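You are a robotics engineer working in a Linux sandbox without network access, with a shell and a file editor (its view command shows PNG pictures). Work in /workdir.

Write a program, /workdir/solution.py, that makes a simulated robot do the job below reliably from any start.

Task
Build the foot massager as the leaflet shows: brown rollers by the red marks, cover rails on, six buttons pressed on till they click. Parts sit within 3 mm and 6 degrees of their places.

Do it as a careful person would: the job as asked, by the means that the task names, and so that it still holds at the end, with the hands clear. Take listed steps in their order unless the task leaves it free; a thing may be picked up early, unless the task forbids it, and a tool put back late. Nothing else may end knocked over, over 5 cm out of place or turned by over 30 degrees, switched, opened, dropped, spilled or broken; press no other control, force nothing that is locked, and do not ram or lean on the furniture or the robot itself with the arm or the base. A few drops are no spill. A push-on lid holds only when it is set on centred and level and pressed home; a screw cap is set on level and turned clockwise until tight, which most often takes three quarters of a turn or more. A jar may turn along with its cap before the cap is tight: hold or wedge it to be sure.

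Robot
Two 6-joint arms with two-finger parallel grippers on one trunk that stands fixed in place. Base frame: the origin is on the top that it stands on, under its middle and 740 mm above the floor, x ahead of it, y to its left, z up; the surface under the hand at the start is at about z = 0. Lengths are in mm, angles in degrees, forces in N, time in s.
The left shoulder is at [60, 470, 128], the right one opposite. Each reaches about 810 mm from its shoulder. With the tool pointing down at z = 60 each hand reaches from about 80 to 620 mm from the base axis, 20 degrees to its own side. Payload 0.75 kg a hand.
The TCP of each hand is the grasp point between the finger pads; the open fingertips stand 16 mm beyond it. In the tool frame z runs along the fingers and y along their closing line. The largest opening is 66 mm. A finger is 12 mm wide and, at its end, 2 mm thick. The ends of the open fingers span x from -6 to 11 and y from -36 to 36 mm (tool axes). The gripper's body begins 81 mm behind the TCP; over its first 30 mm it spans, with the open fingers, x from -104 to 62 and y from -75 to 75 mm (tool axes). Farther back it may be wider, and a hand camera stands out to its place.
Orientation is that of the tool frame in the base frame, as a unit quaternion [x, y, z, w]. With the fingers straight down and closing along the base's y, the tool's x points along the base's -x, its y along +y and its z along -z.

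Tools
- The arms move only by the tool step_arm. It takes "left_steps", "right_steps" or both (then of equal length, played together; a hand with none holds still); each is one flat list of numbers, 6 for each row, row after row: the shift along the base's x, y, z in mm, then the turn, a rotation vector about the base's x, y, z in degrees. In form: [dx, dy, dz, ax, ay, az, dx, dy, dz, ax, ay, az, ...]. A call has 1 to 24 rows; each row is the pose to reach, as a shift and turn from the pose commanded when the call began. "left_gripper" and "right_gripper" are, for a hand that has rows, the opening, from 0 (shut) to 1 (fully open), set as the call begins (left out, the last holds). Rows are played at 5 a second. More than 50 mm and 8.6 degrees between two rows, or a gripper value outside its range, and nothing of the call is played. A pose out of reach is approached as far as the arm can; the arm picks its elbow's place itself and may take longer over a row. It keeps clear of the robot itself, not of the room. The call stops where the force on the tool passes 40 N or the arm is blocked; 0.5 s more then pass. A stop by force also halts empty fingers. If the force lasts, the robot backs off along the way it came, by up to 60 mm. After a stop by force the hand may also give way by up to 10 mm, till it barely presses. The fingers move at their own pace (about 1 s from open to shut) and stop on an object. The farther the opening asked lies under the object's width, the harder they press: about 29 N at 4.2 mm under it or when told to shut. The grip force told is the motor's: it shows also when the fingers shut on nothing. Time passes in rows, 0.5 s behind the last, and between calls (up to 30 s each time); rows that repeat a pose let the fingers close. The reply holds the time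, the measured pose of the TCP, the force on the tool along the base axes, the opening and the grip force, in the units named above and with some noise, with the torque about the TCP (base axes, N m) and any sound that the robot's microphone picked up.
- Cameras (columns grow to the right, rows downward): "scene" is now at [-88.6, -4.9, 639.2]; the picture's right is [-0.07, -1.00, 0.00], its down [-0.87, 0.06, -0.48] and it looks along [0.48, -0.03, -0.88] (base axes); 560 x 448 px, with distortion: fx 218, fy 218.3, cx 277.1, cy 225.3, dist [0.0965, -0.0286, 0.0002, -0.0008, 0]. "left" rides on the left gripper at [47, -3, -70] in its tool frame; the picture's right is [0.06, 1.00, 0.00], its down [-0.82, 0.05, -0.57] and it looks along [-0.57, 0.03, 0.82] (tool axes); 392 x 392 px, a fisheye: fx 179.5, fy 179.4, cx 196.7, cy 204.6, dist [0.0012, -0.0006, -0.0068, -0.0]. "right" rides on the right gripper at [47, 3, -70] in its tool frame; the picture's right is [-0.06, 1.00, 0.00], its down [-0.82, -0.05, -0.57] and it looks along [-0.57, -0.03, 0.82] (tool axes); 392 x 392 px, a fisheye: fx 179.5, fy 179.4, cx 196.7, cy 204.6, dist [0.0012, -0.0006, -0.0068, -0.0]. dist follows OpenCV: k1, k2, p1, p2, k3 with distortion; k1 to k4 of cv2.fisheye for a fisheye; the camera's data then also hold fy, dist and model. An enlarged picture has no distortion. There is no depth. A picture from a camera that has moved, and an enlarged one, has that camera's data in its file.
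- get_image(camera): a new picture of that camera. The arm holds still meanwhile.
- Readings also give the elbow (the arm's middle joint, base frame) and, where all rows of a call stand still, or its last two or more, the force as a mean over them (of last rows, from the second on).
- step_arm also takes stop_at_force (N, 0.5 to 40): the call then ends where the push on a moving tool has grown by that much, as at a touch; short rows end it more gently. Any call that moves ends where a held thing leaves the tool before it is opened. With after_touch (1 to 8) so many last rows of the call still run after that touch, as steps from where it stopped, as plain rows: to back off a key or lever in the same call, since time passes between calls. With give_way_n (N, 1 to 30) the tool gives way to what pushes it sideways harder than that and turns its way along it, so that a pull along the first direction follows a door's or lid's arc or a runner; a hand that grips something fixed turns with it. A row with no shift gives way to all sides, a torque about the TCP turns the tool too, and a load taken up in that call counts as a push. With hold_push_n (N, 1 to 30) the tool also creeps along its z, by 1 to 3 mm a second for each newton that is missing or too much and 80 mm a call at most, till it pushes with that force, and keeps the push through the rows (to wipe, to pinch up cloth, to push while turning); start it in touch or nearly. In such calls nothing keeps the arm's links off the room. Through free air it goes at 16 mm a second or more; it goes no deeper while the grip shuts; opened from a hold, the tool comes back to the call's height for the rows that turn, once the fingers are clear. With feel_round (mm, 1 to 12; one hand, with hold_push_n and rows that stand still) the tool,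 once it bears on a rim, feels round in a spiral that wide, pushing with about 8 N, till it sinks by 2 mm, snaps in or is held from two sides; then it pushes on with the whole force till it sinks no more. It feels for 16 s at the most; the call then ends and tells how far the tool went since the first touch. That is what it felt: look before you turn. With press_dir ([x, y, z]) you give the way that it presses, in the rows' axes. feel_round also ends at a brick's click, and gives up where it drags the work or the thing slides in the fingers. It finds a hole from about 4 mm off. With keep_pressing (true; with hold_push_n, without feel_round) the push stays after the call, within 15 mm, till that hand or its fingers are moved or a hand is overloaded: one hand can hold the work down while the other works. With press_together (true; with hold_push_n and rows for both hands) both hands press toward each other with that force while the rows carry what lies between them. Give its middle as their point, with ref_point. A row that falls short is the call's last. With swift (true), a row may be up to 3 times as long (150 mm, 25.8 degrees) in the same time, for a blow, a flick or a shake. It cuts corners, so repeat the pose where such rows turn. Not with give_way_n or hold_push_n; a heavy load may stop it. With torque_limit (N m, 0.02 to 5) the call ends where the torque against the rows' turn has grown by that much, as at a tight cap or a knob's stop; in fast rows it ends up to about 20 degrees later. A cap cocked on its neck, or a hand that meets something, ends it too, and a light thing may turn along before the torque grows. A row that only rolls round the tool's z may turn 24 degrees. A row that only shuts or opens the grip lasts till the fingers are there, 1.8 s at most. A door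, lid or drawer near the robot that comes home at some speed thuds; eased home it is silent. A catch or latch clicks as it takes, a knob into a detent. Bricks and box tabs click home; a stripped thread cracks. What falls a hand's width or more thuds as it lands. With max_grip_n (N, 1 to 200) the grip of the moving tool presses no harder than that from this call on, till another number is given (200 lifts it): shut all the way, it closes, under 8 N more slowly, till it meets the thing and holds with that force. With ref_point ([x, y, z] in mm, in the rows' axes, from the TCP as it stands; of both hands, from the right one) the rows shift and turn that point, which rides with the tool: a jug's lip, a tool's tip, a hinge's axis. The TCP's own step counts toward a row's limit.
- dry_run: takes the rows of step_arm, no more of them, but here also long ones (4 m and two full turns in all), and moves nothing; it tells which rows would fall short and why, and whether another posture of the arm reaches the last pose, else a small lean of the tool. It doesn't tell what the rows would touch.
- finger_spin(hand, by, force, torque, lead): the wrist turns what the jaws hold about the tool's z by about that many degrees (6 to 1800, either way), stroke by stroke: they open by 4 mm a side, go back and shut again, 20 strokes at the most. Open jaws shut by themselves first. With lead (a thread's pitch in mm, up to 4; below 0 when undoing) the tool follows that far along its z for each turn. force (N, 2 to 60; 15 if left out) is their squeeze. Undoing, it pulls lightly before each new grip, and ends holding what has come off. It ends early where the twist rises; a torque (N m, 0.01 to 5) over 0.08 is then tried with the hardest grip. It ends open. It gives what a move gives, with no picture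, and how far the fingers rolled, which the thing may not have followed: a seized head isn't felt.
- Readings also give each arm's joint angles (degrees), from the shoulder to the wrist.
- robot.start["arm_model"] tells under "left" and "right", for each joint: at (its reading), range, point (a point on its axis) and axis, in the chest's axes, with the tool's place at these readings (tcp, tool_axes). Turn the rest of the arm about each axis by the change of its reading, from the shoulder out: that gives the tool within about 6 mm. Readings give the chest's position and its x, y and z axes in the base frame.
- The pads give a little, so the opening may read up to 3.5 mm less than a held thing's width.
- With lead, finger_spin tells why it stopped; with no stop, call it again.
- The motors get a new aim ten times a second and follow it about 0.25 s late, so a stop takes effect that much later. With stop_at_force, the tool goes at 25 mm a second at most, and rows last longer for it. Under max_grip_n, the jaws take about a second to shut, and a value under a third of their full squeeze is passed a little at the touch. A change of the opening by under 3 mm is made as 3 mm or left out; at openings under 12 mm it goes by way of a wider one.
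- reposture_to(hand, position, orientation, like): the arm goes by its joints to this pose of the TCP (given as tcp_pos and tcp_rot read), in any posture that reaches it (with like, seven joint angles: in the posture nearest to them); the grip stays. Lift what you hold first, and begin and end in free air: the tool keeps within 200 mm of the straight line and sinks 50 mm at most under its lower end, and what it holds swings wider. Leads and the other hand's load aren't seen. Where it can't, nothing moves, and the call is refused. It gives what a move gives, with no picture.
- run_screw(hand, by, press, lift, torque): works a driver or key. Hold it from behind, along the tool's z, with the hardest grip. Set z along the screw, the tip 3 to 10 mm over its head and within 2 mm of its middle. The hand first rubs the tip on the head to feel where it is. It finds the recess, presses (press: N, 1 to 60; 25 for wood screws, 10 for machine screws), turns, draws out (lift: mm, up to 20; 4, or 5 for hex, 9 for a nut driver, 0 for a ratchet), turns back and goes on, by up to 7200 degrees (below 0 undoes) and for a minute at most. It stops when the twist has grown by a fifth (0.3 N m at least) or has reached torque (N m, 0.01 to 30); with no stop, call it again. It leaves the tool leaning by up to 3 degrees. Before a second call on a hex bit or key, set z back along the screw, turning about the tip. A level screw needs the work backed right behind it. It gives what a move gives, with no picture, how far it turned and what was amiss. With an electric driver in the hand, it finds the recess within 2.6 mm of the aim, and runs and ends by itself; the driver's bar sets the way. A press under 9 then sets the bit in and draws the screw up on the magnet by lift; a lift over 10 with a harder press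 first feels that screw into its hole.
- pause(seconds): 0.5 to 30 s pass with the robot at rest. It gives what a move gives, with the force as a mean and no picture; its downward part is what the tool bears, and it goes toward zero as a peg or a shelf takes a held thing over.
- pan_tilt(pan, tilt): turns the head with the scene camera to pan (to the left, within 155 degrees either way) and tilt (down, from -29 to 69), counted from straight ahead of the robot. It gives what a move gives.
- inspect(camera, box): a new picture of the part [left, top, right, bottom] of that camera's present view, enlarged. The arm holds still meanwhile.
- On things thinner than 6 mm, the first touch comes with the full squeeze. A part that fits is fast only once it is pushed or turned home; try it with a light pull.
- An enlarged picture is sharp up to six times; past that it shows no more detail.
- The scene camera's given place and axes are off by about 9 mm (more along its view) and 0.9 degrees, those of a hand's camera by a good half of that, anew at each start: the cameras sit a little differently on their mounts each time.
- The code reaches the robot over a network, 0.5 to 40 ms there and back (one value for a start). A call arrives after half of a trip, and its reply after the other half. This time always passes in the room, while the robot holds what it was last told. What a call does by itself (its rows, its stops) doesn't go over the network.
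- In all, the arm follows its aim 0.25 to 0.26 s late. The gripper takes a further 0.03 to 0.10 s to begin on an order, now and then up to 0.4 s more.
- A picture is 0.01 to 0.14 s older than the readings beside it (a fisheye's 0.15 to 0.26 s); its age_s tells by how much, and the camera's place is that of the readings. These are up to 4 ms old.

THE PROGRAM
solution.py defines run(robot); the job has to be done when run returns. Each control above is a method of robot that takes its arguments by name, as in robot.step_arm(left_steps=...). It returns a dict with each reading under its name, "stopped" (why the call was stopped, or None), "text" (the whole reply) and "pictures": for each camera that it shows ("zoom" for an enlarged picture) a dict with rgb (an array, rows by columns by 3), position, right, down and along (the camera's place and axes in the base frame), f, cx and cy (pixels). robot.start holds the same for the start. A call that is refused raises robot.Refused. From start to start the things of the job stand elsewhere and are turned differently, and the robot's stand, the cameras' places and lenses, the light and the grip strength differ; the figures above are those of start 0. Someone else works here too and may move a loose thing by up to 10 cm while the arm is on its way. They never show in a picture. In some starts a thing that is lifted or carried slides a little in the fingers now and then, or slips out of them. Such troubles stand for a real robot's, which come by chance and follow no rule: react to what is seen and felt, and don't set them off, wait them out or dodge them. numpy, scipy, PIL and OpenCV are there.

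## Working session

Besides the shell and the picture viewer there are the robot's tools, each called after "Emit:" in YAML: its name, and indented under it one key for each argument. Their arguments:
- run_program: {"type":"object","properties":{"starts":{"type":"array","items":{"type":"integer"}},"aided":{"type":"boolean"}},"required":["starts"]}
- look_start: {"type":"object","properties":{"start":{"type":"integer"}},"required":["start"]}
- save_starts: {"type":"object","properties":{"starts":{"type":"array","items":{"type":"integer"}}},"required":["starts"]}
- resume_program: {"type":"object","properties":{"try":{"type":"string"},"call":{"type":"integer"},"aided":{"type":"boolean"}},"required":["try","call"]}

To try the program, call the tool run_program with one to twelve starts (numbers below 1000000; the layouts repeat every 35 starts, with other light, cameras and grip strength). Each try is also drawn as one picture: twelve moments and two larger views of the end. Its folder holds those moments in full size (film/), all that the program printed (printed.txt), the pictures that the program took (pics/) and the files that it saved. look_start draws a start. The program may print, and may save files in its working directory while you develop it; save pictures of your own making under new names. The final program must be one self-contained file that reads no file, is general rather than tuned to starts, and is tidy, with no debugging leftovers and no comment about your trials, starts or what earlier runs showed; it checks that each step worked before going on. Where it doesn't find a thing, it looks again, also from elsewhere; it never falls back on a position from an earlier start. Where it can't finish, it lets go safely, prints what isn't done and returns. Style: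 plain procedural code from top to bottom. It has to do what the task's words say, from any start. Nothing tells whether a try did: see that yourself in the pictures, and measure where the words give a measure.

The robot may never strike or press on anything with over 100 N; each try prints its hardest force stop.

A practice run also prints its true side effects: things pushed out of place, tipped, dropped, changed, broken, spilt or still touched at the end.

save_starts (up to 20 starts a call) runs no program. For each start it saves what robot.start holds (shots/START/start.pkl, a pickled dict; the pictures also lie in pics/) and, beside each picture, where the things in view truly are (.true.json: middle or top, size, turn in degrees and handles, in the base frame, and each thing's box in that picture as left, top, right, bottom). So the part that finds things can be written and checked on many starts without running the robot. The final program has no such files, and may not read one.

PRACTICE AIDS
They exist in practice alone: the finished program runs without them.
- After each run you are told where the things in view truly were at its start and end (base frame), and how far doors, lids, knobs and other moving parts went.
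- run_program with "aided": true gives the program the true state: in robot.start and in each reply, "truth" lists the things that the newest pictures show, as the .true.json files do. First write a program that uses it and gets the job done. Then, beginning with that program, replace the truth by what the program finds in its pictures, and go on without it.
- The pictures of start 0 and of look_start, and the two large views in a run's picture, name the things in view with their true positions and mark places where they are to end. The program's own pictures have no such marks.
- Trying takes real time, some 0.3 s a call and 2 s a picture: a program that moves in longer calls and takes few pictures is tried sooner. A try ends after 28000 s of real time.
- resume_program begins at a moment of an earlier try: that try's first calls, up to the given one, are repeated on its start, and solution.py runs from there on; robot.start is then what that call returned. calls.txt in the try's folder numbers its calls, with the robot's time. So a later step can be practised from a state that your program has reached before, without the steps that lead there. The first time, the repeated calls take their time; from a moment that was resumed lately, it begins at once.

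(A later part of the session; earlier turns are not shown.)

```bash
cd /workdir; wc runs/017_start7/printed.txt; cut -c1-200 runs/017_start7/printed.txt | head -150
```

```text
  534  7290 43133 runs/017_start7/printed.txt
[9 8s]  f001_frame (306.9 36.6 -3.2|-84 89) moved [ 6.86  1.63 -3.2  -0.66  0.55 -0.49] agr 0.72 sh 0.75
[9 8s] survey True [('rai', 321, 393), ('rai', 321, 343), ('rai', 356, -293), ('rib', 287, 264), ('rib', 221, 264), ('rib', 389, -209), ('rib', 453, -209), ('gre', 197, -155), ('gre', 445, 239), ('smo
[11 17s]  f002_frame (308.3 37.1 5.7|-85 88) moved [-1.74 12.08  5.65 -1.56 -0.26 -0.57] agr 0.68 sh 0.76
[13 19s]  f003_frame (306.4 37.4 3.0|-85 88) moved [-3.57  2.38  2.95 -1.71 -0.19 -0.72] agr 0.71 sh 0.73
[16 27s]  f004_frame (306.9 39.5 7.0|-84 89) moved [-0.56 -0.52  7.   -1.18 -0.57 -0.47] agr 0.68 sh 0.76
[18 32s]  f005_frame (310.7 41.2 2.7|-84 89) moved [ 0.68 -1.3   2.67 -1.2  -0.85 -0.36] agr 0.72 sh 0.72
[20 36s]  f006_frame (308.8 37.3 2.2|-85 88) moved [ 1.28  2.28  2.23 -1.76 -0.26 -0.71] agr 0.67 sh 0.75
[22 39s]  f007_frame (307.0 37.4 5.7|-85 88) moved [-2.98 14.9   5.72 -1.75 -0.12 -0.74] agr 0.69 sh 0.77
[27 59s]  f008_frame (309.1 52.8 3.6|-84 90) moved [ -3.43 -14.73   3.63   0.22  -2.11  -0.13] agr 0.63 sh 0.67
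[29 63s]  f009_frame NOT FOUND
[31 68s]  f010_frame (308.2 51.0 3.5|-84 89) moved [-16.8   16.04   3.49  -0.42  -1.92  -2.18] agr 0.60 sh 0.65
[33 71s]  f011_frame (307.8 54.7 5.7|-84 90) moved [ 0.25  9.7   5.68  0.53 -1.82 -0.06] agr 0.58 sh 0.66
[35 74s]  f012_frame (307.0 53.0 4.2|96 90) moved [  1.97 -11.95   4.25   0.56  -1.93  -0.3 ] agr 0.60 sh 0.62
[37 78s]  f013_frame (310.6 49.4 -0.8|-85 90) moved [-1.89 -0.6  -0.76 -0.15 -1.67 -0.67] agr 0.71 sh 0.72
[44 83s]   f014_frame (306.9 36.6 -3.2|-84 89) moved [ 6.87  1.64 -3.21 -0.66  0.55 -0.49] agr 0.71 sh 0.75
[44 83s]  survey True [('rai', 321, 393), ('rai', 356, -293), ('rai', 321, 343), ('rib', 287, 264), ('rib', 221, 264), ('rib', 389, -209), ('rib', 453, -209), ('gre', 200, -155), ('gre', 445, 239), ('
[50 83s]   f015_frame (302.6 45.9 0.0|-85 90) moved [ 5.06  0.91  0.01 -0.02 -0.03 -0.71] agr 0.73 sh 0.76
[50 83s]  survey True [('rai', 323, 406), ('rai', 321, 356), ('rai', 351, -283), ('rib', 221, 276), ('rib', 287, 276), ('rib', 383, -202), ('rib', 450, -202), ('gre', 192, -147), ('gre', 448, 249), ('
[50 83s] calibrate True [array([-0.39,  0.06,  0.5 ,  0.49,  0.88, -0.3 ]), array([-0.76, -0.64,  1.15,  1.96,  0.23, -0.66])]
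[50 83s] TAKE smooth (354.3 274.1 23.7|90 90)
[52 98s]  f016_smooth (354.4 271.6 23.1|89 90) moved [ 0.07 -2.48 -0.63 -0.21  0.01 -1.42] agr 1.32
[54 100s]  f017_smooth (354.5 271.7 23.3|-91 90) moved [0.09 0.02 0.24 0.04 0.01 0.06] agr 1.39
[56 102s]  f018_smooth (354.0 271.4 22.4|-91 89) moved [-0.54 -0.21 -0.89 -0.76  0.02  0.16] agr 1.41
[58 106s]  settle True [-0.08 -0.31  0.37  0.09  0.33 -0.01]
[61 110s]  f019_smooth (2.7 0.1 1.8|-180 89) moved [-1.21  0.14 -2.58 -0.01  1.2   0.2 ] agr 0.95
[61 110s] take -> ('left', 'direct', 'cost 0.1', 'tilt 1', 'open', 29.0)
[64 114s]  f020_smooth (2.9 0.2 2.3|-180 89) moved [ 0.19  0.08  0.49  0.01 -0.6   0.11] agr 0.55
[66 114s]  f021_frame (302.5 46.1 0.7|-85 90) moved [-0.03  0.19  0.67  0.05 -0.3  -0.  ] agr 0.59 sh 0.60
[68 118s]  f022_smooth (2.1 0.3 3.0|-180 90) moved [-0.79  0.11  0.71 -0.01 -0.33 -0.04] agr 0.60
[70 118s]  f023_frame (301.9 45.7 0.8|-85 90) moved [-0.62 -0.4   0.12 -0.14  0.19 -0.07] agr 0.57 sh 0.55
[71 119s]  settle True [-0.1  -0.54 -0.64 -0.15  0.04  0.1 ]
[82 134s]  lower [-1.   -0.76  0.41 -1.27 -0.48 -0.01] [ 0.2  -7.06  6.67]
[84 140s] fit_on -> True
[84 140s] TAKE smooth (317.3 -202.4 23.7|90 90)
[88 150s]  f024_smooth (316.6 -200.2 22.9|90 89) moved [-0.71  2.23 -0.77  0.74  0.    0.03] agr 1.35
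[90 151s]  f025_smooth (316.4 -200.1 23.7|90 91) moved [-0.21  0.11  0.74 -1.35  0.    0.16] agr 1.38
[92 154s]  f026_smooth (316.7 -200.5 23.7|90 90) moved [ 0.28 -0.38  0.06  0.55  0.   -0.19] agr 1.36
[94 157s]  settle True [-0.5   0.12  0.11 -0.3   0.13 -0.11]
[97 162s]  f027_smooth (3.1 -0.3 3.4|180 90) moved [-0.62 -0.3  -0.72 -0.    0.25 -0.36] agr 1.13
[97 162s] take -> ('right', 'direct', 'cost 0.2', 'tilt 1', 'open', 29.2)
[100 166s]  f028_smooth (3.0 -0.2 3.7|-180 91) moved [-0.06  0.11  0.33 -0.01 -1.09  0.47] agr 0.83
[102 166s]  f029_frame (302.4 46.5 0.1|-85 90) moved [ 0.47  0.79 -0.68  0.04 -0.06  0.08] agr 0.56 sh 0.51
[104 169s]  f030_smooth (3.1 -0.2 4.6|-180 91) moved [ 0.08  0.02  0.87  0.   -0.62 -0.08] agr 0.68
[106 169s]  f031_frame (302.8 46.1 -0.9|-85 90) moved [ 0.39 -0.4  -0.98  0.08  0.19  0.04] agr 0.55 sh 0.55
[117 184s]  settle True [-0.29  0.03  0.04 -0.53  0.08 -0.05]
[128 199s]  lower [ 0.04  0.12  0.77  0.19 -0.18 -0.01] [-1.06 -1.66  6.04]
[130 203s] fit_on -> True
[130 203s] TAKE ribbed (287.7 276.6 23.7|90 90)
[134 214s]  f032_ribbed (288.4 273.3 23.5|89 90) moved [ 0.75 -3.32 -0.16 -0.26 -0.01 -1.39] agr 1.19
[136 216s]  f033_ribbed (288.4 273.5 23.5|-91 90) moved [ 0.02  0.23 -0.03  0.26 -0.    0.01] agr 1.24
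[138 218s]  f034_ribbed (288.2 273.4 23.0|-91 90) moved [-0.25 -0.08 -0.55 -0.01  0.   -0.11] agr 1.16
[140 221s]  settle True [-0.09  0.16  0.    0.24  0.06 -0.38]
[143 226s]  f035_ribbed (1.6 0.3 3.2|180 89) moved [-1.85  0.33 -0.82 -0.01  1.36 -0.49] agr 0.77
[143 226s] take -> ('left', 'direct', 'cost 0.1', 'tilt 1', 'open', 29.0)
[146 230s]  f036_ribbed (1.7 0.4 4.2|179 91) moved [ 0.08  0.04  1.07  0.   -1.93 -0.25] agr 0.43
[146 230s] fit_on -> False
[148 233s]  f037_ribbed (1.7 0.2 2.5|180 90) moved [ 0.07 -0.11 -0.65 -0.01 -1.82  0.36] agr 0.84
[152 240s]  lower [-0.98 -0.1  -0.24 -0.09  0.21  0.15] [ 0.18 -1.19  6.78]
[154 246s] set_down -> True (89.0 100.0 15.7|-135 90)
[154 246s] TAKE ribbed (89.0 100.0 15.7|-135 90)
[157 252s]  f038_ribbed (91.9 101.3 16.8|-134 90) moved [ 2.87  1.24  1.09 -0.12  0.12  0.46] agr 1.05
[159 256s]  f039_ribbed (91.9 101.4 16.4|-134 90) moved [-0.01  0.1  -0.44 -0.13  0.13 -0.01] agr 1.07
[161 258s]  f040_ribbed (91.5 101.3 16.3|-134 90) moved [-0.35 -0.03 -0.03  0.03 -0.03 -0.  ] agr 1.02
[163 261s]  settle True [-0.55  0.13  0.81  0.23  0.02 -0.06]
[166 266s]  f041_ribbed (2.0 0.3 4.4|180 90) moved [-1.9   0.28 -0.41  0.   -0.28 -0.18] agr 0.91
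[166 266s] take -> ('left', 'direct', 'cost 0.1', 'tilt 1', 'open', 29.5)
[169 271s]  f042_ribbed (1.6 0.2 6.7|179 91) moved [-0.41 -0.08  2.28  0.01 -0.47 -0.74] agr 0.49
[171 271s]  f043_frame (302.7 45.7 0.4|-85 90) moved [-0.1  -0.37  1.21  0.17 -0.04 -0.09] agr 0.56 sh 0.55
[173 274s]  f044_ribbed (1.9 0.3 4.5|180 90) moved [ 0.3   0.06 -2.17 -0.01  0.5   0.73] agr 0.46
[175 274s]  f045_frame (302.3 45.6 0.4|-85 90) moved [-0.33 -0.08  0.09 -0.11 -0.02 -0.09] agr 0.57 sh 0.52
[177 277s]  settle True [ 0.11 -0.11  0.73  0.75  0.62  0.33]
[188 292s]  lower [-0.71 -0.35  1.09 -0.2  -0.38 -0.03] [-2.98  1.68  8.97]
[190 297s] fit_on -> True
[190 297s] TAKE ribbed (384.0 -202.4 23.7|90 90)
[194 307s]  f046_ribbed (382.7 -200.4 23.8|90 90) moved [-1.29  2.05  0.11 -0.21  0.    0.06] agr 1.19
[196 309s]  f047_ribbed (382.5 -200.1 23.9|90 90) moved [-0.19  0.32  0.07 -0.02  0.    0.08] agr 1.22
[198 311s]  f048_ribbed (382.5 -200.4 23.9|90 90) moved [ 0.03 -0.33  0.    0.02 -0.   -0.05] agr 1.11
[203 319s]  settle True [ 0.46  0.45  0.27  0.08 -0.21 -0.25]
[206 323s]  f049_ribbed (3.9 -0.1 4.5|180 88) moved [-0.11 -0.08  0.21 -0.    2.18 -0.01] agr 0.89
[206 323s] take -> ('right', 'direct', 'cost 0.3', 'tilt 1', 'open', 29.5)
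[209 327s]  f050_ribbed (3.8 0.0 4.5|-180 88) moved [-0.13  0.08  0.05  0.01  0.23  0.19] agr 0.36
[209 327s] fit_on -> False
[211 332s]  f051_ribbed (3.9 -0.0 4.2|180 90) moved [-0.08  0.07 -0.24 -0.01 -2.42 -0.31] agr 0.79
[215 339s]  lower [-2.06  2.42  9.68  0.9  -0.18 -0.05] [-2.76  3.81 14.62]
[217 346s] set_down -> True (107.9 -97.7 15.7|-165 90)
[217 346s] TAKE ribbed (107.9 -97.7 15.7|-165 90)
[221 356s]  f052_ribbed (114.3 -103.9 15.1|-149 90) moved [ 6.44 -6.25 -0.64  0.08 -0.39 15.85] agr 1.04
[223 358s]  f053_ribbed (114.3 -103.8 14.9|31 89) moved [ 0.    0.1  -0.18  0.07 -0.11 -0.1 ] agr 1.06
[225 360s]  f054_ribbed (114.3 -104.0 15.3|31 90) moved [-0.02 -0.13  0.38 -0.06  0.1  -0.03] agr 1.01
[228 365s]  settle True [-0.11 -0.37  0.37 -0.22  0.02  0.1 ]
[231 369s]  f055_ribbed (3.3 -0.2 3.7|-180 90) moved [-0.03 -0.21 -0.67 -0.    0.25  0.21] agr 0.83
[231 369s] take -> ('right', 'direct', 'cost 0.3', 'tilt 1', 'open', 29.5)
[234 374s]  f056_ribbed (10.6 -0.2 4.3|-180 86) moved [ 7.29  0.05  0.62 -0.02  3.92  0.19] agr 0.40
[234 374s] fit_on -> False
[236 378s]  f057_ribbed (3.6 -0.1 4.9|180 87) moved [ 0.32  0.09  1.24 -0.    2.62 -0.39] agr 0.67
[243 390s]  lower [ 0.92  1.09  1.44  0.42 -0.23 -0.07] [-1.36  4.08 12.26]
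[245 395s] set_down -> True (130.6 -99.0 15.7|30 90)
[245 395s] TAKE ribbed (130.6 -99.0 15.7|30 90)
[248 399s]  f058_ribbed (131.3 -101.0 15.2|30 90) moved [ 0.68 -1.99 -0.49  0.03 -0.01 -0.41] agr 1.03
[250 400s]  f059_ribbed (131.2 -100.8 15.3|30 90) moved [-0.12  0.15  0.12  0.09 -0.15  0.  ] agr 1.04
[252 403s]  f060_ribbed (131.3 -101.1 15.3|30 90) moved [ 0.17 -0.3  -0.02  0.1  -0.17 -0.05] agr 1.03
[257 410s]  settle False [-0.9   0.57  1.53  0.44 -0.45  0.25]
[260 414s]  f061_ribbed (3.9 -0.2 3.8|-180 89) moved [ 0.79 -0.17 -1.73  0.    0.7   0.31] agr 0.83
[260 414s] take -> ('right', 'direct', 'cost 0.3', 'tilt 1', 'open', 29.5)
[263 420s]  f062_ribbed (10.9 -0.1 4.1|-180 88) moved [ 7.01  0.08  0.3   0.    0.81 -0.2 ] agr 0.41
[263 420s] fit_on -> False
[265 424s]  f063_ribbed (4.0 -0.2 3.9|-180 89) moved [ 0.07 -0.05  0.07 -0.01  0.11 -0.19] agr 0.68
[270 432s]  lower [-0.07 -0.55 -0.32 -0.06 -0.24  0.04] [ 0.   -1.28  3.25]
[272 437s] set_down -> True (129.9 -100.6 15.7|30 90)
[272 437s] TAKE ribbed (129.9 -100.6 15.7|30 90)
[275 440s]  f064_ribbed (129.6 -100.5 15.1|30 90) moved [-0.27  0.14 -0.6   0.1  -0.19  0.16] agr 1.04
[277 441s]  f065_ribbed (129.4 -100.3 14.8|30 90) moved [-0.19  0.15 -0.33  0.02 -0.04  0.06] agr 1.05
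[279 444s]  f066_ribbed (129.8 -100.8 15.3|30 90) moved [ 0.37 -0.44  0.51  0.08 -0.14 -0.11] agr 1.02
[281 448s]  settle True [-0.25 -0.19  0.76 -0.1  -0.06 -0.1 ]
[284 452s]  f067_ribbed (3.3 -0.2 4.1|-180 90) moved [-0.03 -0.21 -0.65 -0.    0.23  0.35] agr 0.80
[284 452s] take -> ('right', 'direct', 'cost 0.3', 'tilt 0', 'open', 29.5)
[287 457s]  f068_ribbed (10.5 -0.1 4.9|-179 87) moved [ 7.28  0.09  0.74 -0.03  3.11  0.27] agr 0.43
[287 457s] fit_on -> False
[289 461s]  f069_ribbed (3.6 -0.2 5.6|-180 87) moved [ 0.32  0.01  1.44 -0.02  2.44 -0.19] agr 0.67
[294 469s]  lower [-0.26 -0.42 -0.54  0.27 -0.16  0.04] [-0.43 -0.99  2.7 ]
[296 474s] set_down -> True (129.5 -100.6 15.7|30 90)
[296 474s] TAKE ribbed (129.5 -100.6 15.7|30 90)
[299 477s]  f070_ribbed (129.2 -99.7 15.0|30 90) moved [-0.24  0.86 -0.73  0.17 -0.31  0.04] agr 1.04
[301 479s]  f071_ribbed (129.2 -99.7 15.0|30 90) moved [-0.02  0.03  0.05 -0.02  0.04  0.03] agr 1.04
[303 481s]  f072_ribbed (129.4 -100.5 15.1|30 90) moved [ 0.16 -0.8   0.07  0.07 -0.13 -0.05] agr 1.03
[306 486s]  settle True [-0.35  0.22 -0.65  0.01 -0.13  0.03]
[309 490s]  f073_ribbed (2.7 -0.2 2.8|-180 90) moved [-0.73 -0.17 -0.54 -0.    0.25  0.2 ] agr 0.79
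[309 490s] take -> ('right', 'direct', 'cost 0.3', 'tilt 1', 'open', 29.5)
[312 496s]  f074_ribbed (9.9 -0.1 3.4|-179 87) moved [ 7.25  0.04  0.6  -0.04  3.22  0.67] agr 0.37
[312 496s] fit_on -> False
[314 500s]  f075_ribbed (3.0 -0.2 4.2|-180 87) moved [ 0.36 -0.08  1.35 -0.02  2.46  0.03] agr 0.63
[319 508s]  lower [-0.13 -0.12 -0.73  0.18 -0.3  -0.19] [0.11 1.35 4.53]
[321 513s] set_down -> True (129.6 -100.4 15.7|30 90)
[321 513s] TAKE ribbed (129.6 -100.4 15.7|30 90)
[324 516s]  f076_ribbed (129.7 -99.8 14.8|30 90) moved [ 0.1   0.6  -0.87  0.08 -0.14  0.21] agr 1.03
[326 518s]  f077_ribbed (129.7 -100.0 15.0|30 90) moved [-0.   -0.26  0.16  0.06 -0.1  -0.01] agr 1.05
[328 520s]  f078_ribbed (129.8 -99.9 15.2|30 90) moved [ 0.08  0.17  0.23  0.06 -0.11 -0.07] agr 1.03
[330 524s]  settle True [-0.38  0.51 -0.46 -0.1  -0.09 -0.01]
[333 528s]  f079_ribbed (3.5 -0.2 2.8|-180 90) moved [-0.07 -0.16 -0.75 -0.    0.33  0.31] agr 0.79
[333 528s] take -> ('right', 'direct', 'cost 0.3', 'tilt 0', 'open', 29.5)
[336 533s]  f080_ribbed (3.5 0.0 2.9|180 89) moved [ 0.04  0.2   0.07 -0.    0.65 -0.31] agr 0.32
[336 533s] fit_on -> False
[338 537s]  f081_ribbed (3.8 -0.1 4.3|-180 87) moved [ 0.36  0.11  1.51  0.    2.33 -0.3 ] agr 0.65
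[342 544s]  lower [-0.66 -0.58  0.5   0.14 -0.07  0.04] [0.3  1.01 1.96]
[344 549s] set_down -> True (129.0 -100.7 15.7|30 90)
[344 549s] TAKE ribbed (129.0 -100.7 15.7|30 90)
[347 552s]  f082_ribbed (129.4 -100.7 14.9|30 89) moved [ 0.41 -0.06 -0.78  0.29 -0.48  0.28] agr 1.04
[349 554s]  f083_ribbed (129.2 -100.8 15.1|30 90) moved [-0.15 -0.02  0.19 -0.19  0.33  0.01] agr 1.05
[351 556s]  f084_ribbed (129.4 -101.1 15.3|30 90) moved [ 0.17 -0.33  0.17  0.04 -0.08 -0.07] agr 1.04
[353 560s]  settle True [-0.42  0.32  0.08  0.05 -0.07  0.14]
```

```bash
cd /workdir; cut -c1-170 runs/017_start7/printed.txt | sed -n '151,534p' | grep -v "f[0-9]*_ribbed\|f[0-9]*_green" | head -330 | cut -c1-150 | tail -270
```

```text
[604 955s] take -> ('right', 'direct', 'cost 0.6', 'tilt 7', 'open', 29.5)
[610 964s]  f144_frame NOT FOUND
[610 964s] fit_on -> False
[620 983s]  lower [ 0.32  0.53  0.47  0.85 -0.02 -0.08] [0.   1.06 5.16]
[622 988s] set_down -> True (90.1 -99.3 15.7|75 90)
[622 988s] TAKE ribbed (90.1 -99.3 15.7|75 90)
[631 999s]  settle True [-0.26  0.06  0.92  0.18 -0.01 -0.01]
[634 1003s] take -> ('right', 'direct', 'cost 0.6', 'tilt 7', 'open', 29.5)
[640 1012s]  f151_frame (303.1 45.5 1.3|-85 90) moved [-0.24  0.17  0.02  0.09  0.29  0.06] agr 0.57 sh 0.52
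[644 1016s]  f153_frame (303.2 45.3 0.7|-85 90) moved [ 0.08 -0.26 -0.57  0.12 -0.08 -0.01] agr 0.56 sh 0.52
[648 1021s]  settle True [ 0.17 -0.24 -0.83 -0.44  0.52  0.02]
[657 1033s]  lower [ 0.05  0.7   0.56 -0.19 -0.06  0.12] [1.87 3.74 6.61]
[659 1039s] fit_on -> True
[659 1039s] TAKE rail (351.4 -283.4 14.0|0 90)
[662 1044s]  f154_rail (349.3 -281.5 14.4|0 90) moved [-2.17  1.88  0.44 -0.15  0.04  0.12] agr 1.00
[664 1046s]  f155_rail (349.3 -281.5 13.9|0 90) moved [ 0.07  0.02 -0.59 -0.07  0.03 -0.02] agr 0.99
[666 1048s]  f156_rail (349.2 -281.6 13.9|0 90) moved [-0.16 -0.12  0.06 -0.05 -0.12 -0.03] agr 1.18
[668 1052s]  settle True [-0.16  0.43  0.79  0.42  0.28  0.03]
[673 1056s]  f157_rail (-42.2 -0.2 10.5|-180 90) moved [-0.09 -0.18 -0.77 -0.13 -0.47  0.16] agr 1.15
[673 1056s] take -> ('right', 'direct', 'cost 0.1', 'tilt 1', 'open', 20.8)
[678 1061s]  f158_rail (-42.0 -0.2 10.8|-180 91) moved [ 0.12 -0.01  0.27  0.14 -0.18 -0.05] agr 0.87
[680 1061s]  f159_frame (302.5 46.5 -0.2|-85 91) moved [-0.63  1.21 -0.95  0.35  0.08 -0.06] agr 0.53 sh 0.53
[684 1064s]  f160_rail (-42.0 -0.2 10.8|-180 91) moved [ 0.04  0.    0.06 -0.12 -0.04 -0.03] agr 0.94
[686 1064s]  f161_frame NOT FOUND
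[686 1064s] fit_on -> False
[692 1073s]  f162_rail (-41.7 -0.3 11.3|180 91) moved [ 0.28 -0.09  0.46 -0.39 -0.29 -0.11] agr 0.78
[696 1081s]  lower [ 0.36 -0.    0.32 -0.66 -0.24 -0.12] [0.07 1.26 1.45]
[698 1085s] set_down -> True (50.6 79.9 6.0|150 90)
[698 1085s] TAKE rail (50.6 79.9 6.0|150 90)
[704 1104s]  f163_rail (49.6 79.7 6.6|150 90) moved [-1.08 -0.24  0.6   1.   -0.07 -0.31] agr 0.97
[706 1105s]  f164_rail (49.6 79.7 6.5|150 90) moved [-0.    0.01 -0.1   0.02 -0.01 -0.04] agr 0.97
[708 1108s]  f165_rail (49.3 80.0 6.5|150 90) moved [-0.27  0.28  0.03 -0.08  0.02 -0.02] agr 1.12
[710 1111s]  settle True [ 0.    0.16  0.22  0.07 -0.14  0.09]
[715 1116s]  f166_rail (-44.2 0.4 10.3|180 91) moved [-2.33  0.43 -0.45 -0.8  -0.52 -0.33] agr 0.88
[715 1116s] take -> ('left', 'direct', 'cost 0.1', 'tilt 2', 'open', 20.9)
[721 1127s]  f167_rail (-44.3 0.5 10.1|180 90) moved [-0.11  0.1  -0.2  -0.34  0.14 -0.02] agr 0.96
[723 1127s]  f168_frame (302.5 46.3 0.7|-85 90) moved [-0.08 -0.21  0.91 -0.37 -0.46 -0.27] agr 0.58 sh 0.63
[727 1130s]  f169_rail (-44.4 0.5 9.7|180 90) moved [-0.12 -0.02 -0.38  0.53  0.27  0.05] agr 1.01
[729 1130s]  f170_frame (302.3 45.4 0.1|-85 90) moved [-0.12 -0.88 -0.54 -0.28 -0.   -0.06] agr 0.58 sh 0.52
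[741 1146s]  settle False [-0.22 -0.39 -0.19 -0.94 -0.12  0.17]
[752 1161s]  lower [-0.11  0.29  0.36 -2.23  0.11 -0.21] [-1.21  1.65  8.33]
[754 1166s] fit_on -> True
[754 1166s] TAKE rail (321.3 356.1 14.0|177 90)
[757 1170s]  f171_rail (322.7 354.4 13.6|179 90) moved [ 1.32 -1.76 -0.43  0.35 -0.2   1.62] agr 0.97
[759 1172s]  f172_rail (322.6 354.1 13.5|-1 90) moved [-0.03 -0.25 -0.08 -0.2  -0.07 -0.01] agr 0.98
[761 1174s]  f173_rail (322.1 353.6 13.5|-1 90) moved [-0.51 -0.48  0.03 -0.03  0.22 -0.09] agr 1.19
[764 1179s]  settle True [ 0.18  0.7   0.   -0.33 -0.19 -0.21]
[769 1183s]  f174_rail (-42.0 0.4 9.9|180 90) moved [-0.29  0.4  -0.61 -0.36 -0.26 -0.16] agr 1.14
[769 1183s] take -> ('left', 'direct', 'cost 0.2', 'tilt 1', 'open', 20.8)
[774 1189s]  f175_rail (-42.0 0.4 10.0|180 90) moved [ 0.01  0.    0.13  0.21 -0.08 -0.  ] agr 0.79
[776 1189s]  f176_frame (301.8 45.8 0.7|-85 90) moved [-0.52  0.4   0.55  0.23 -0.25  0.19] agr 0.62 sh 0.63
[780 1192s]  f177_rail (-42.0 0.4 10.0|180 90) moved [ 0.    0.04  0.02 -0.29  0.01  0.  ] agr 0.92
[782 1192s]  f178_frame (301.8 45.7 0.6|-85 90) moved [-0.03 -0.12 -0.14  0.15  0.25 -0.08] agr 0.68 sh 0.58
[794 1208s]  settle False [-0.6   0.78 -0.79  0.37  0.1  -0.1 ]
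[799 1215s]  lower [ 1.16 -1.29 20.75 -1.02  0.29 -0.11] [ 2.46 -3.61 12.36]
[803 1217s]  f179_rail (-42.1 0.3 9.3|-180 91) moved [-0.04 -0.11 -0.76  0.05 -0.82  0.16] agr 0.91
[805 1217s]  f180_frame (302.0 45.8 0.5|-85 90) moved [ 0.17  0.12 -0.07 -0.25 -0.01  0.02] agr 0.68 sh 0.59
[811 1226s]  settle True [ 0.   -0.24  0.61 -0.19 -0.16  0.06]
[821 1240s]  lower [ 0.29  0.04  0.35 -1.02  0.53 -0.09] [-0.15 -0.37  2.57]
[823 1244s] fit_on -> True
[823 1244s] TAKE rail (323.8 406.3 14.0|177 90)
[826 1249s]  f181_rail (323.8 405.2 13.3|179 90) moved [-0.08 -1.09 -0.71  0.29 -0.12  1.62] agr 0.99
[828 1251s]  f182_rail (323.9 405.3 13.4|-1 90) moved [ 0.15  0.11  0.09 -0.06 -0.06 -0.  ] agr 0.97
[830 1254s]  f183_rail (323.7 404.8 13.6|-1 90) moved [-0.19 -0.45  0.23 -0.04  0.11 -0.09] agr 1.19
[833 1258s]  settle True [-0.12 -0.02  0.85 -0.17 -0.47  0.02]
[838 1262s]  f184_rail (-42.2 0.3 10.3|180 90) moved [-0.19  0.25 -1.    0.09 -0.06 -0.02] agr 1.13
[838 1262s] take -> ('left', 'relay', 'cost 3.2', 'tilt 1', 'open', 20.8)
[844 1272s]  f185_rail (-42.0 0.4 10.8|-180 90) moved [ 0.16  0.17  0.43  0.16 -0.32  0.05] agr 0.87
[850 1282s]  lower [-0.19 -0.39  0.52 -0.27 -0.14  0.24] [ 0.07 -2.89  7.78]
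[852 1287s] set_down -> True (50.0 -80.5 6.0|-150 90)
[852 1287s] TAKE rail (50.0 -80.5 6.0|-150 90)
[858 1306s]  f186_rail (53.5 -80.7 5.2|-149 90) moved [ 3.44 -0.26 -0.82  0.12  0.26  0.65] agr 0.99
[860 1307s]  f187_rail (53.3 -80.7 5.4|-149 90) moved [-0.13  0.04  0.19 -0.01  0.03 -0.04] agr 0.99
[862 1310s]  f188_rail (53.3 -81.2 5.7|-149 90) moved [-0.05 -0.53  0.36  0.06 -0.05 -0.05] agr 1.12
[865 1315s]  settle True [-0.52 -0.36 -0.71 -0.34 -0.35 -0.04]
[870 1319s]  f189_rail (-41.2 -0.0 8.8|-180 90) moved [ 0.05 -0.04 -0.94 -0.31 -0.41  0.03] agr 0.97
[870 1319s] take -> ('right', 'direct', 'cost 0.1', 'tilt 0', 'open', 20.8)
[876 1330s]  f190_rail (-41.2 -0.1 8.9|-180 90) moved [ 0.04 -0.06  0.1   0.14 -0.04 -0.02] agr 0.85
[878 1330s]  f191_frame (302.7 46.6 -0.5|-85 91) moved [ 0.76  0.84 -0.95  0.47  0.2   0.09] agr 0.53 sh 0.73
[882 1333s]  f192_rail (-41.3 -0.1 8.8|-180 90) moved [-0.1   0.01 -0.11 -0.33  0.11  0.  ] agr 0.95
[884 1333s]  f193_frame (302.9 46.5 0.8|-85 91) moved [ 0.15 -0.15  1.31  0.03 -0.36  0.13] agr 0.63 sh 0.66
[889 1340s]  settle True [-0.04  0.01 -1.06 -0.36  0.33 -0.14]
[899 1354s]  lower [0.02 0.03 0.4  0.43 0.54 0.18] [1.65 2.7  3.49]
[901 1358s] fit_on -> True
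[901 1358s] TAKE button (474.1 -322.0 17.0|0 0)
[907 1370s]   f194_button (473.2 -321.3 17.4|-59 0) moved [-0.85  0.65  0.36  0.    0.   -0.  ] agr 1.27
[907 1370s]  f195_button (473.2 -321.3 17.4|-2 0) moved [-0.85  0.66  0.36  0.    0.   -0.  ] agr 1.29
[909 1372s]  f196_button (473.1 -323.1 13.3|-31 0) moved [-0.15 -1.75 -4.02  0.    0.   -0.  ] agr 1.52
[911 1375s]  f197_button (472.6 -323.5 13.7|-39 0) moved [-0.45 -0.43  0.32 -0.   -0.    0.  ] agr 1.48
[916 1382s]  settle False [ 0.99  0.38  1.61  0.09 -0.28  0.07]
[919 1387s]  f198_button (5.2 0.1 5.6|-58 180) moved [ 2.14  0.08 -4.03 -0.   -0.    0.  ] agr 1.28
[919 1387s] take -> ('right', 'direct', 'cost 0.1', 'tilt 1', 'open', 19.4)
[924 1401s]  f199_button (3.9 -0.1 7.7|-72 180) moved [-1.36 -0.15  2.12 -0.    0.   -0.  ] agr 1.06
[926 1401s]  f200_frame (302.5 45.2 2.0|-85 91) moved [-0.41 -1.29  1.11  0.27  0.15 -0.22] agr 0.68 sh 0.82
[928 1404s]  f201_button (3.0 -0.3 9.1|-86 180) moved [-0.9  -0.21  1.41 -0.    0.    0.  ] agr 1.15
[930 1404s]  f202_frame (301.7 46.1 0.1|-85 90) moved [-0.72  0.87 -1.84 -0.5  -0.28  0.1 ] agr 0.72 sh 0.96
[936 1413s]  settle True [ 0.17  0.02 -0.58  0.5   0.09  0.11]
[942 1420s]  lower [-0.89  0.37  0.08  0.84 -0.16  0.5 ] [-0.63  1.94  2.45]
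   press 0 [-0.85  0.38 -0.82] [-0.64  2.66  8.95] None {}
[944 1424s]  SOUND ['heard: snap']
   press 1 [-1.24  0.48 -1.61] [-1.19  0.95 10.05] None {'heard': 'snap'}
   press 2 [-1.24  0.47 -1.61] [-2.77 -1.63 13.53] None {}
   press 3 [-1.2   0.49 -1.62] [-2.4  -1.58 16.82] None {}
   press 4 [-1.2   0.6  -1.62] [-3.12 -4.28 20.23] None {}
   press 5 [-1.05  0.57 -1.64] [-3.57 -5.25 22.07] None {}
   press 6 [-1.07  0.7  -1.63] [-4.41 -6.5  25.65] None {}
   press 7 [-0.94  0.7  -1.64] [-5.09 -8.33 29.19] None {}
   press 8 [-0.94  0.8  -1.64] [-5.47 -9.3  31.53] None {}
   press 9 [-0.9   0.82 -1.65] [ -6.27 -11.47  36.32] None {}
[954 1442s] fit_on -> True
[954 1442s] TAKE button (374.2 -334.5 17.0|0 0)
[960 1454s]   f203_button (374.7 -332.8 17.0|-116 0) moved [ 0.42  1.68  0.    0.   -0.    0.  ] agr 1.41
[960 1454s]  f204_button (374.7 -332.8 16.9|-168 0) moved [ 0.47  1.7  -0.07  0.   -0.    0.  ] agr 1.42
[962 1456s]  f205_button (375.0 -332.7 15.4|-151 0) moved [ 0.31  0.05 -1.56  0.   -0.   -0.  ] agr 1.55
[964 1459s]  f206_button (375.3 -333.0 15.7|-140 0) moved [ 0.24 -0.31  0.3   0.   -0.   -0.  ] agr 1.52
[966 1462s]  settle True [ 0.41  0.01  0.82 -0.06 -0.2  -0.06]
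[969 1467s]  f207_button (4.2 0.0 7.5|-0 172) moved [ 0.28  0.02 -1.37 -0.   -0.    0.  ] agr 1.30
[969 1467s] take -> ('right', 'direct', 'cost 0.3', 'tilt 7', 'open', 19.4)
[972 1473s]  f208_button (2.6 -0.3 10.0|-0 172) moved [-1.61 -0.29  2.48 -0.   -0.    0.  ] agr 0.80
[974 1473s]  f209_frame (303.2 45.5 11.9|-85 90) moved [ 1.51 -0.58 11.79 -0.25  0.58 -0.33] agr 0.59 sh 0.48
[976 1474s]  f210_button (4.1 0.1 7.4|-0 172) moved [ 1.5   0.33 -2.53 -0.   -0.    0.  ] agr 0.86
[978 1474s]  f211_frame (304.1 47.0 11.2|-84 90) moved [ 0.81  1.55 -0.66  0.14  0.14  0.84] agr 0.59 sh 0.55
[990 1491s]  settle False [ 0.06  0.93  1.49 -0.48  0.07 -0.82]
[996 1499s]  lower [ 0.46 -0.2  -0.41 -0.45 -0.26  0.17] [0.95 2.47 1.85]
   press 0 [ 0.96  0.32 -0.79] [0.55 1.7  2.15] None {}
   press 1 [ 0.97  0.11 -2.58] [-0.09 -0.55  2.64] None {}
   press 2 [ 1.08  0.62 -2.68] [-0.29 -0.43  5.65] None {}
   press 3 [ 1.22  1.35 -2.68] [ 1.02  2.11 10.01] None {}
   press 4 [ 1.36  2.16 -2.78] [ 1.18  2.83 11.91] None {}
   press 5 [ 1.68  2.99 -2.76] [ 1.18  3.54 13.17] None {}
   press 6 [ 1.81  3.3  -2.77] [ 0.36  1.31 12.37] None {}
   press 7 [ 1.76  4.43 -3.46] [ 0.93  3.   14.86] None {}
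   press 8 [ 1.9   5.16 -3.75] [ 0.29  0.73 14.58] None {}
   press 9 [ 1.92  5.76 -3.75] [ 0.87  2.04 15.93] None {}
   press 10 [ 1.76  6.69 -4.33] [ 1.4   3.64 17.01] None {}
   press 11 [ 1.28  7.21 -4.72] [ 0.79  3.47 18.44] None {}
   press 12 [ 0.64  8.53 -6.  ] [ 1.58  5.41 17.69] None {}
   press 13 [ -1.15   9.5  -10.18] [ 1.01  6.48 14.58] None {}
[1012 1527s] fit_on -> True
[1012 1527s] TAKE button (324.3 -334.5 17.0|0 0)
[1018 1539s]   f212_button (323.7 -333.5 18.0|-53 0) moved [-0.61  0.93  0.97  0.    0.    0.  ] agr 1.30
[1018 1539s]  f213_button (323.7 -333.5 17.9|-22 0) moved [-0.6   0.91  0.91  0.    0.    0.  ] agr 1.30
[1020 1541s]  f214_button (323.5 -333.3 16.2|-70 0) moved [-0.26  0.26 -1.7   0.    0.   -0.  ] agr 1.44
[1022 1544s]  f215_button (322.8 -333.6 16.0|-112 0) moved [-0.62 -0.28 -0.17  0.   -0.   -0.  ] agr 1.45
[1024 1547s]  settle True [-0.3   0.03 -0.22 -0.36  0.52 -0.01]
[1027 1551s]  f216_button (4.3 -0.1 5.4|-180 172) moved [ 0.47 -0.07 -2.32 -0.    0.   -0.  ] agr 1.37
[1027 1551s] take -> ('right', 'direct', 'cost 0.5', 'tilt 7', 'open', 19.5)
[1031 1560s]  f217_button (4.3 -0.1 5.4|180 173) moved [ 0.05  0.02 -0.04  0.   -0.   -0.  ] agr 1.23
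[1033 1560s]  f218_frame (298.8 46.5 12.6|-85 89) moved [-5.26 -0.53  1.34 -0.94  0.08 -0.58] agr 0.64 sh 0.80
[1035 1562s]  f219_button (2.8 -0.1 7.8|180 172) moved [-1.59 -0.09  2.43  0.    0.   -0.  ] agr 1.31
[1037 1562s]  f220_frame (298.0 46.1 12.7|-85 90) moved [-0.76 -0.44  0.07  0.56 -0.48 -0.12] agr 0.57 sh 0.71
[1049 1579s]  settle False [ 0.81  1.01  2.97 -0.9   0.98 -0.09]
[1053 1585s]  lower [ 0.04  0.17  0.26 -1.17  1.29 -0.06] [-0.77 -1.54  1.52]
   press 0 [-0.65  0.84 -1.14] [0.73 1.04 2.27] None {}
   press 1 [-1.06  0.61 -3.93] [1.05 0.97 2.63] None {}
   press 2 [-0.49  1.74 -4.57] [2.65 4.04 9.39] None {}
   press 3 [-0.06  2.35 -4.68] [ 3.41  4.72 10.43] None {}
   press 4 [ 0.16  2.66 -4.69] [0.15 0.53 9.63] None {}
   press 5 [ 0.29  3.16 -4.8 ] [ 0.54 -0.11 10.23] None {}
   press 6 [ 0.94  4.08 -5.03] [ 1.98  2.81 13.8 ] None {}
   press 7 [ 1.39  4.79 -4.95] [ 1.84  2.5  15.37] None {}
   press 8 [ 1.61  5.21 -4.96] [ 2.31  3.24 15.98] None {}
   press 9 [ 1.84  5.32 -4.79] [ 2.61  3.38 16.85] None {}
   press 10 [ 1.96  5.53 -4.91] [ 0.55  1.14 17.38] None {}
   press 11 [ 1.87  5.72 -6.2 ] [ 1.41  2.55 18.64] None {}
   press 12 [ 1.98  5.72 -6.51] [ 1.01  1.18 20.18] None {}
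   press 13 [ 2.51  5.9  -7.23] [ 0.28 -0.01 19.34] None {}
[1069 1612s] fit_on -> True
[1069 1612s] TAKE button (274.4 -334.5 17.0|0 0)
[1073 1619s]   f221_button (273.2 -332.9 16.6|-137 0) moved [-1.23  1.52 -0.43  0.   -0.   -0.  ] agr 1.30
[1073 1619s]  f222_button (273.3 -333.2 17.0|-77 0) moved [-1.08  1.23 -0.03  0.    0.    0.  ] agr 1.27
[1075 1622s]  f223_button (272.6 -332.6 14.5|179 0) moved [-0.7   0.65 -2.43 -0.   -0.   -0.  ] agr 1.34
[1077 1624s]  f224_button (271.9 -332.7 15.5|-173 0) moved [-0.76 -0.11  0.97  0.   -0.    0.  ] agr 1.44
[1079 1627s]  settle True [ 0.08  0.01  0.28 -0.26  0.46  0.2 ]
[1082 1631s]  f225_button (4.5 -0.0 6.4|-180 158) moved [ 0.88 -0.04 -3.91 -0.   -0.    0.  ] agr 1.43
[1082 1631s] take -> ('right', 'direct', 'cost 2.7', 'tilt 23', 'open', 19.8)
[1086 1639s]  f226_button (4.7 -0.1 6.4|-180 158) moved [ 0.13 -0.06  0.05  0.   -0.    0.  ] agr 1.27
[1088 1639s]  f227_frame (296.4 45.3 12.6|-84 90) moved [-1.65 -0.76 -0.11  0.25 -0.3   0.4 ] agr 0.60 sh 0.78
[1090 1641s]  f228_button (4.3 -0.4 7.8|-180 158) moved [-0.34 -0.26  1.36  0.   -0.    0.  ] agr 1.22
[1092 1641s]  f229_frame (295.2 44.6 11.3|-84 90) moved [-1.15 -0.76 -1.27 -0.29  0.37  0.06] agr 0.60 sh 0.85
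[1096 1647s]  settle True [ 0.28  0.27 -0.28  0.1  -0.47 -0.79]
[1104 1657s]  lower [-0.1  -1.01 -1.26 -0.1   0.87 -0.23] [-3.06 -6.51 -0.39]
   press 0 [ 0.17 -0.53 -1.81] [2.76 6.24 6.45] None {}
   press 1 [ 0.2  -0.03 -1.92] [0.91 1.85 5.29] None {}
   press 2 [ 0.33  0.27 -2.03] [0.36 0.6  6.25] None {}
   press 3 [ 0.69  1.08 -2.26] [1.6  4.02 8.24] None {}
   press 4 [ 0.95  1.68 -2.28] [ 2.13  4.92 10.41] None {}
   press 5 [ 1.1   1.87 -2.32] [ 3.21  7.44 11.99] None {}
   press 6 [ 1.45  2.27 -2.24] [ 2.83  6.37 12.29] None {}
   press 7 [ 1.55  2.59 -2.24] [ 2.19  3.92 12.18] None {}
   press 8 [ 1.71  2.77 -2.27] [-0.81 -0.99 11.96] None {}
   press 9 [ 2.17  3.47 -2.49] [ 1.76  4.42 16.03] None {}
   press 10 [ 2.29  3.67 -2.5 ] [ 0.42  2.07 14.79] None {}
   press 11 [ 2.53  3.96 -2.42] [ 0.33  1.37 15.28] None {}
   press 12 [ 2.96  4.8  -2.52] [ 0.94  3.19 17.45] None {}
   press 13 [ 3.22  5.29 -2.55] [ 1.3   4.04 18.31] None {}
[1120 1685s] fit_on -> True
[1120 1685s] TAKE button (224.5 -334.5 17.0|0 0)
[1125 1697s]   f230_button (223.9 -333.3 17.1|-92 0) moved [-0.57  1.19  0.1   0.   -0.   -0.  ] agr 1.36
[1125 1697s]  f231_button (223.9 -333.3 17.1|49 0) moved [-0.58  1.18  0.05 -0.    0.    0.  ] agr 1.39
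[1127 1699s]  f232_button (223.8 -333.1 16.5|178 0) moved [-0.07  0.13 -0.55  0.   -0.   -0.  ] agr 1.58
[1129 1701s]  f233_button (223.8 -333.3 17.1|-136 0) moved [-0.06 -0.2   0.56  0.   -0.    0.  ] agr 1.57
[1132 1706s]  settle True [ 0.66  0.18  0.53  0.55 -0.45 -0.38]
[1135 1710s]  f234_button (3.5 -0.1 8.2|-0 158) moved [-0.49 -0.09 -0.55  0.    0.   -0.  ] agr 1.31
[1135 1710s] take -> ('right', 'direct', 'cost 2.5', 'tilt 21', 'open', 19.6)
[1139 1718s]  f235_button (3.2 -0.2 8.6|0 158) moved [-0.35 -0.06  0.47  0.   -0.    0.  ] agr 0.99
[1141 1718s]  f236_frame (304.2 43.7 8.2|-85 90) moved [ 8.92 -0.82 -3.07  0.08  1.06 -0.32] agr 0.50 sh 0.68
[1143 1720s]  f237_button (3.2 -0.1 8.6|0 158) moved [ 0.05  0.08 -0.07  0.    0.   -0.  ] agr 0.88
[1145 1720s]  f238_frame (304.3 43.1 7.8|-85 90) moved [ 0.09 -0.62 -0.42  0.09 -0.2  -0.03] agr 0.54 sh 0.57
[1147 1724s]  settle True [ 0.15 -0.15 -1.53 -0.41  0.07 -0.26]
[1152 1730s]  lower [ 0.04  0.58  0.32 -0.35 -0.54  0.23] [0.97 3.14 2.17]
   press 0 [-0.83  1.08 -0.96] [1.31 5.11 3.9 ] None {}
   press 1 [-1.19  1.37 -3.09] [0.74 4.48 2.14] None {}
   press 2 [-1.38  1.36 -3.99] [0.94 5.08 2.52] None {}
   press 3 [-1.37  1.35 -5.68] [-1.1  -2.71  0.55] None {}
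   press 4 [-1.46  1.45 -5.98] [-0.54  0.62  1.52] None {}
   press 5 [-1.59  1.66 -7.25] [-0.32  0.33  2.28] None {}
   press 6 [-1.05  2.18 -7.73] [0.99 3.34 6.36] None {}
   press 7 [-1.05  2.4  -7.81] [-0.71 -2.03  6.31] None {}
[1161 1744s]  SOUND ['heard: snap']
   press 8 [-1.35  1.97 -8.93] [ 0.76  1.43 12.08] None {'heard': 'snap'}
   press 9 [-1.45  2.08 -9.01] [ 0.94  1.79 12.5 ] None {}
   press 10 [-1.43  2.19 -9.09] [ 0.42 -1.1  14.22] None {}
   press 11 [-1.41  2.29 -9.2 ] [ 0.04 -1.79 14.62] None {}
   press 12 [-1.42  2.51 -9.28] [-0.19 -3.52 15.9 ] None {}
   press 13 [-1.5   2.82 -9.36] [-0.78 -5.12 17.05] None {}
[1168 1757s] fit_on -> True
[1168 1757s] TAKE button (418.2 -354.0 9.0|0 0)
[1174 1770s]   f239_button (412.6 -347.8 17.1|89 0) moved [-5.64  6.16  8.14 -0.    0.   -0.01] agr 1.11
[1174 1770s]  f240_button (412.6 -348.0 16.9|-59 29) moved [ -5.62   5.99   7.88  17.14  23.97 -46.32] agr 1.15
[1177 1780s]  f241_button (415.3 -352.5 7.1|-59 29) moved [ 2.64 -4.47 -9.81  0.   -0.   -0.  ] agr 1.25
[1179 1782s]  f242_button (414.5 -352.1 9.1|-59 29) moved [-0.78  0.32  2.01 -0.   -0.    0.  ] agr 1.39
[1183 1788s]   STOPPED stopped in row 3 (right hand): the force on the tool passed its limit at 45 N (the readings are from after the stop); the comma
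[1183 1788s]  settle False [-0.66 -0.15  6.56 -0.06 -2.17  0.1 ]
[1186 1792s]  f243_button (3.2 -0.4 12.7|180 158) moved [ 0.32 -0.4  -1.86  0.   -0.   -0.  ] agr 1.48
[1186 1792s] take -> ('right', 'relay', 'cost 3.4', 'tilt 5', 'open', 19.5)
[1190 1802s]  f244_button (3.5 -0.3 11.4|180 158) moved [ 0.34  0.1  -1.3   0.   -0.   -0.  ] agr 1.46
[1193 1807s]  lower [ 0.5  -0.26 -1.07 -0.16  0.04 -0.3 ] [-0.53 -1.41  1.07]
[1195 1812s] set_down -> True (110.4 98.9 9.0|0 0)
[1195 1812s] TAKE button (110.4 98.9 9.0|0 0)
[1202 1825s]   f245_button (109.5 98.8 8.8|-85 0) moved [-0.88 -0.13 -0.15  0.    0.    0.  ] agr 1.24
[1202 1825s]  f246_button (109.5 98.8 8.8|155 0) moved [-0.88 -0.13 -0.2  -0.   -0.    0.  ] agr 1.25
[1204 1828s]  f247_button (109.5 98.0 6.6|-99 0) moved [ 0.02 -0.81 -2.17  0.   -0.    0.  ] agr 1.42
[1206 1830s]  f248_button (109.1 98.1 7.7|-105 0) moved [-0.43  0.07  1.02 -0.   -0.   -0.  ] agr 1.39
[1209 1835s]  settle True [ 0.2   0.47  0.26 -0.24 -0.05 -0.03]
[1212 1839s]  f249_button (4.1 0.4 5.1|-55 180) moved [ 0.89  0.44 -3.18 -0.   -0.   -0.  ] agr 1.27
[1212 1839s] take -> ('left', 'direct', 'cost 0.1', 'tilt 0', 'open', 19.4)
[1215 1845s]  f250_button (4.1 0.4 5.0|-42 180) moved [ 0.07 -0.01 -0.11 -0.   -0.   -0.  ] agr 1.27
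[1217 1845s]  f251_frame (302.6 45.6 -0.5|-85 91) moved [-1.61  2.46 -8.3   0.78  0.08  0.18] agr 0.70 sh 0.90
[1219 1848s]  f252_button (2.3 0.5 7.2|-60 180) moved [-1.78  0.08  2.27 -0.   -0.    0.  ] agr 1.28
[1221 1848s]  f253_frame (301.8 46.4 1.2|-84 91) moved [-0.89  0.8   1.73  0.23 -0.62  0.1 ] agr 0.69 sh 0.94
[1233 1864s]  settle False [ 0.25 -0.53  0.61  0.28  1.36 -0.01]
[1238 1872s]  lower [ 1.38  0.3  -0.24  0.21  0.43  0.19] [ 4.91 -2.42  2.47]
   press 0 [ 1.57  0.49 -1.75] [ 4.47 -2.38  2.66] None {}
   press 1 [ 1.48  0.6  -2.66] [ 4.   -2.09  3.05] None {}
   press 2 [ 1.47  0.28 -3.16] [ 1.78 -0.32  4.56] None {}
   press 3 [ 1.47  0.09 -3.26] [0.27 1.38 7.13] None {}
[1243 1879s]  SOUND ['heard: snap']
   press 4 [ 1.98 -0.1  -4.07] [0.66 0.32 9.9 ] None {'heard': 'snap'}
   press 5 [ 1.98 -0.1  -4.17] [ 1.28  0.62 15.2 ] None {}
   press 6 [ 1.91 -0.12 -4.2 ] [-0.98  2.42 18.3 ] None {}
   press 7 [ 2.02 -0.13 -4.22] [-2.2   3.19 20.72] None {}
   press 8 [ 2.01 -0.15 -4.33] [-2.89  4.21 22.39] None {}
   press 9 [ 2.11 -0.25 -4.33] [-4.06  5.19 25.38] None {}
   press 10 [ 2.14 -0.28 -4.46] [-4.59  5.95 29.84] None {}
   press 11 [ 2.23 -0.28 -4.46] [-6.89  8.02 32.61] None {}
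   press 12 [ 2.25 -0.29 -4.48] [-5.88  7.03 34.66] None {}
[1253 1898s] fit_on -> True
True
real 869 s, cpu 80
```

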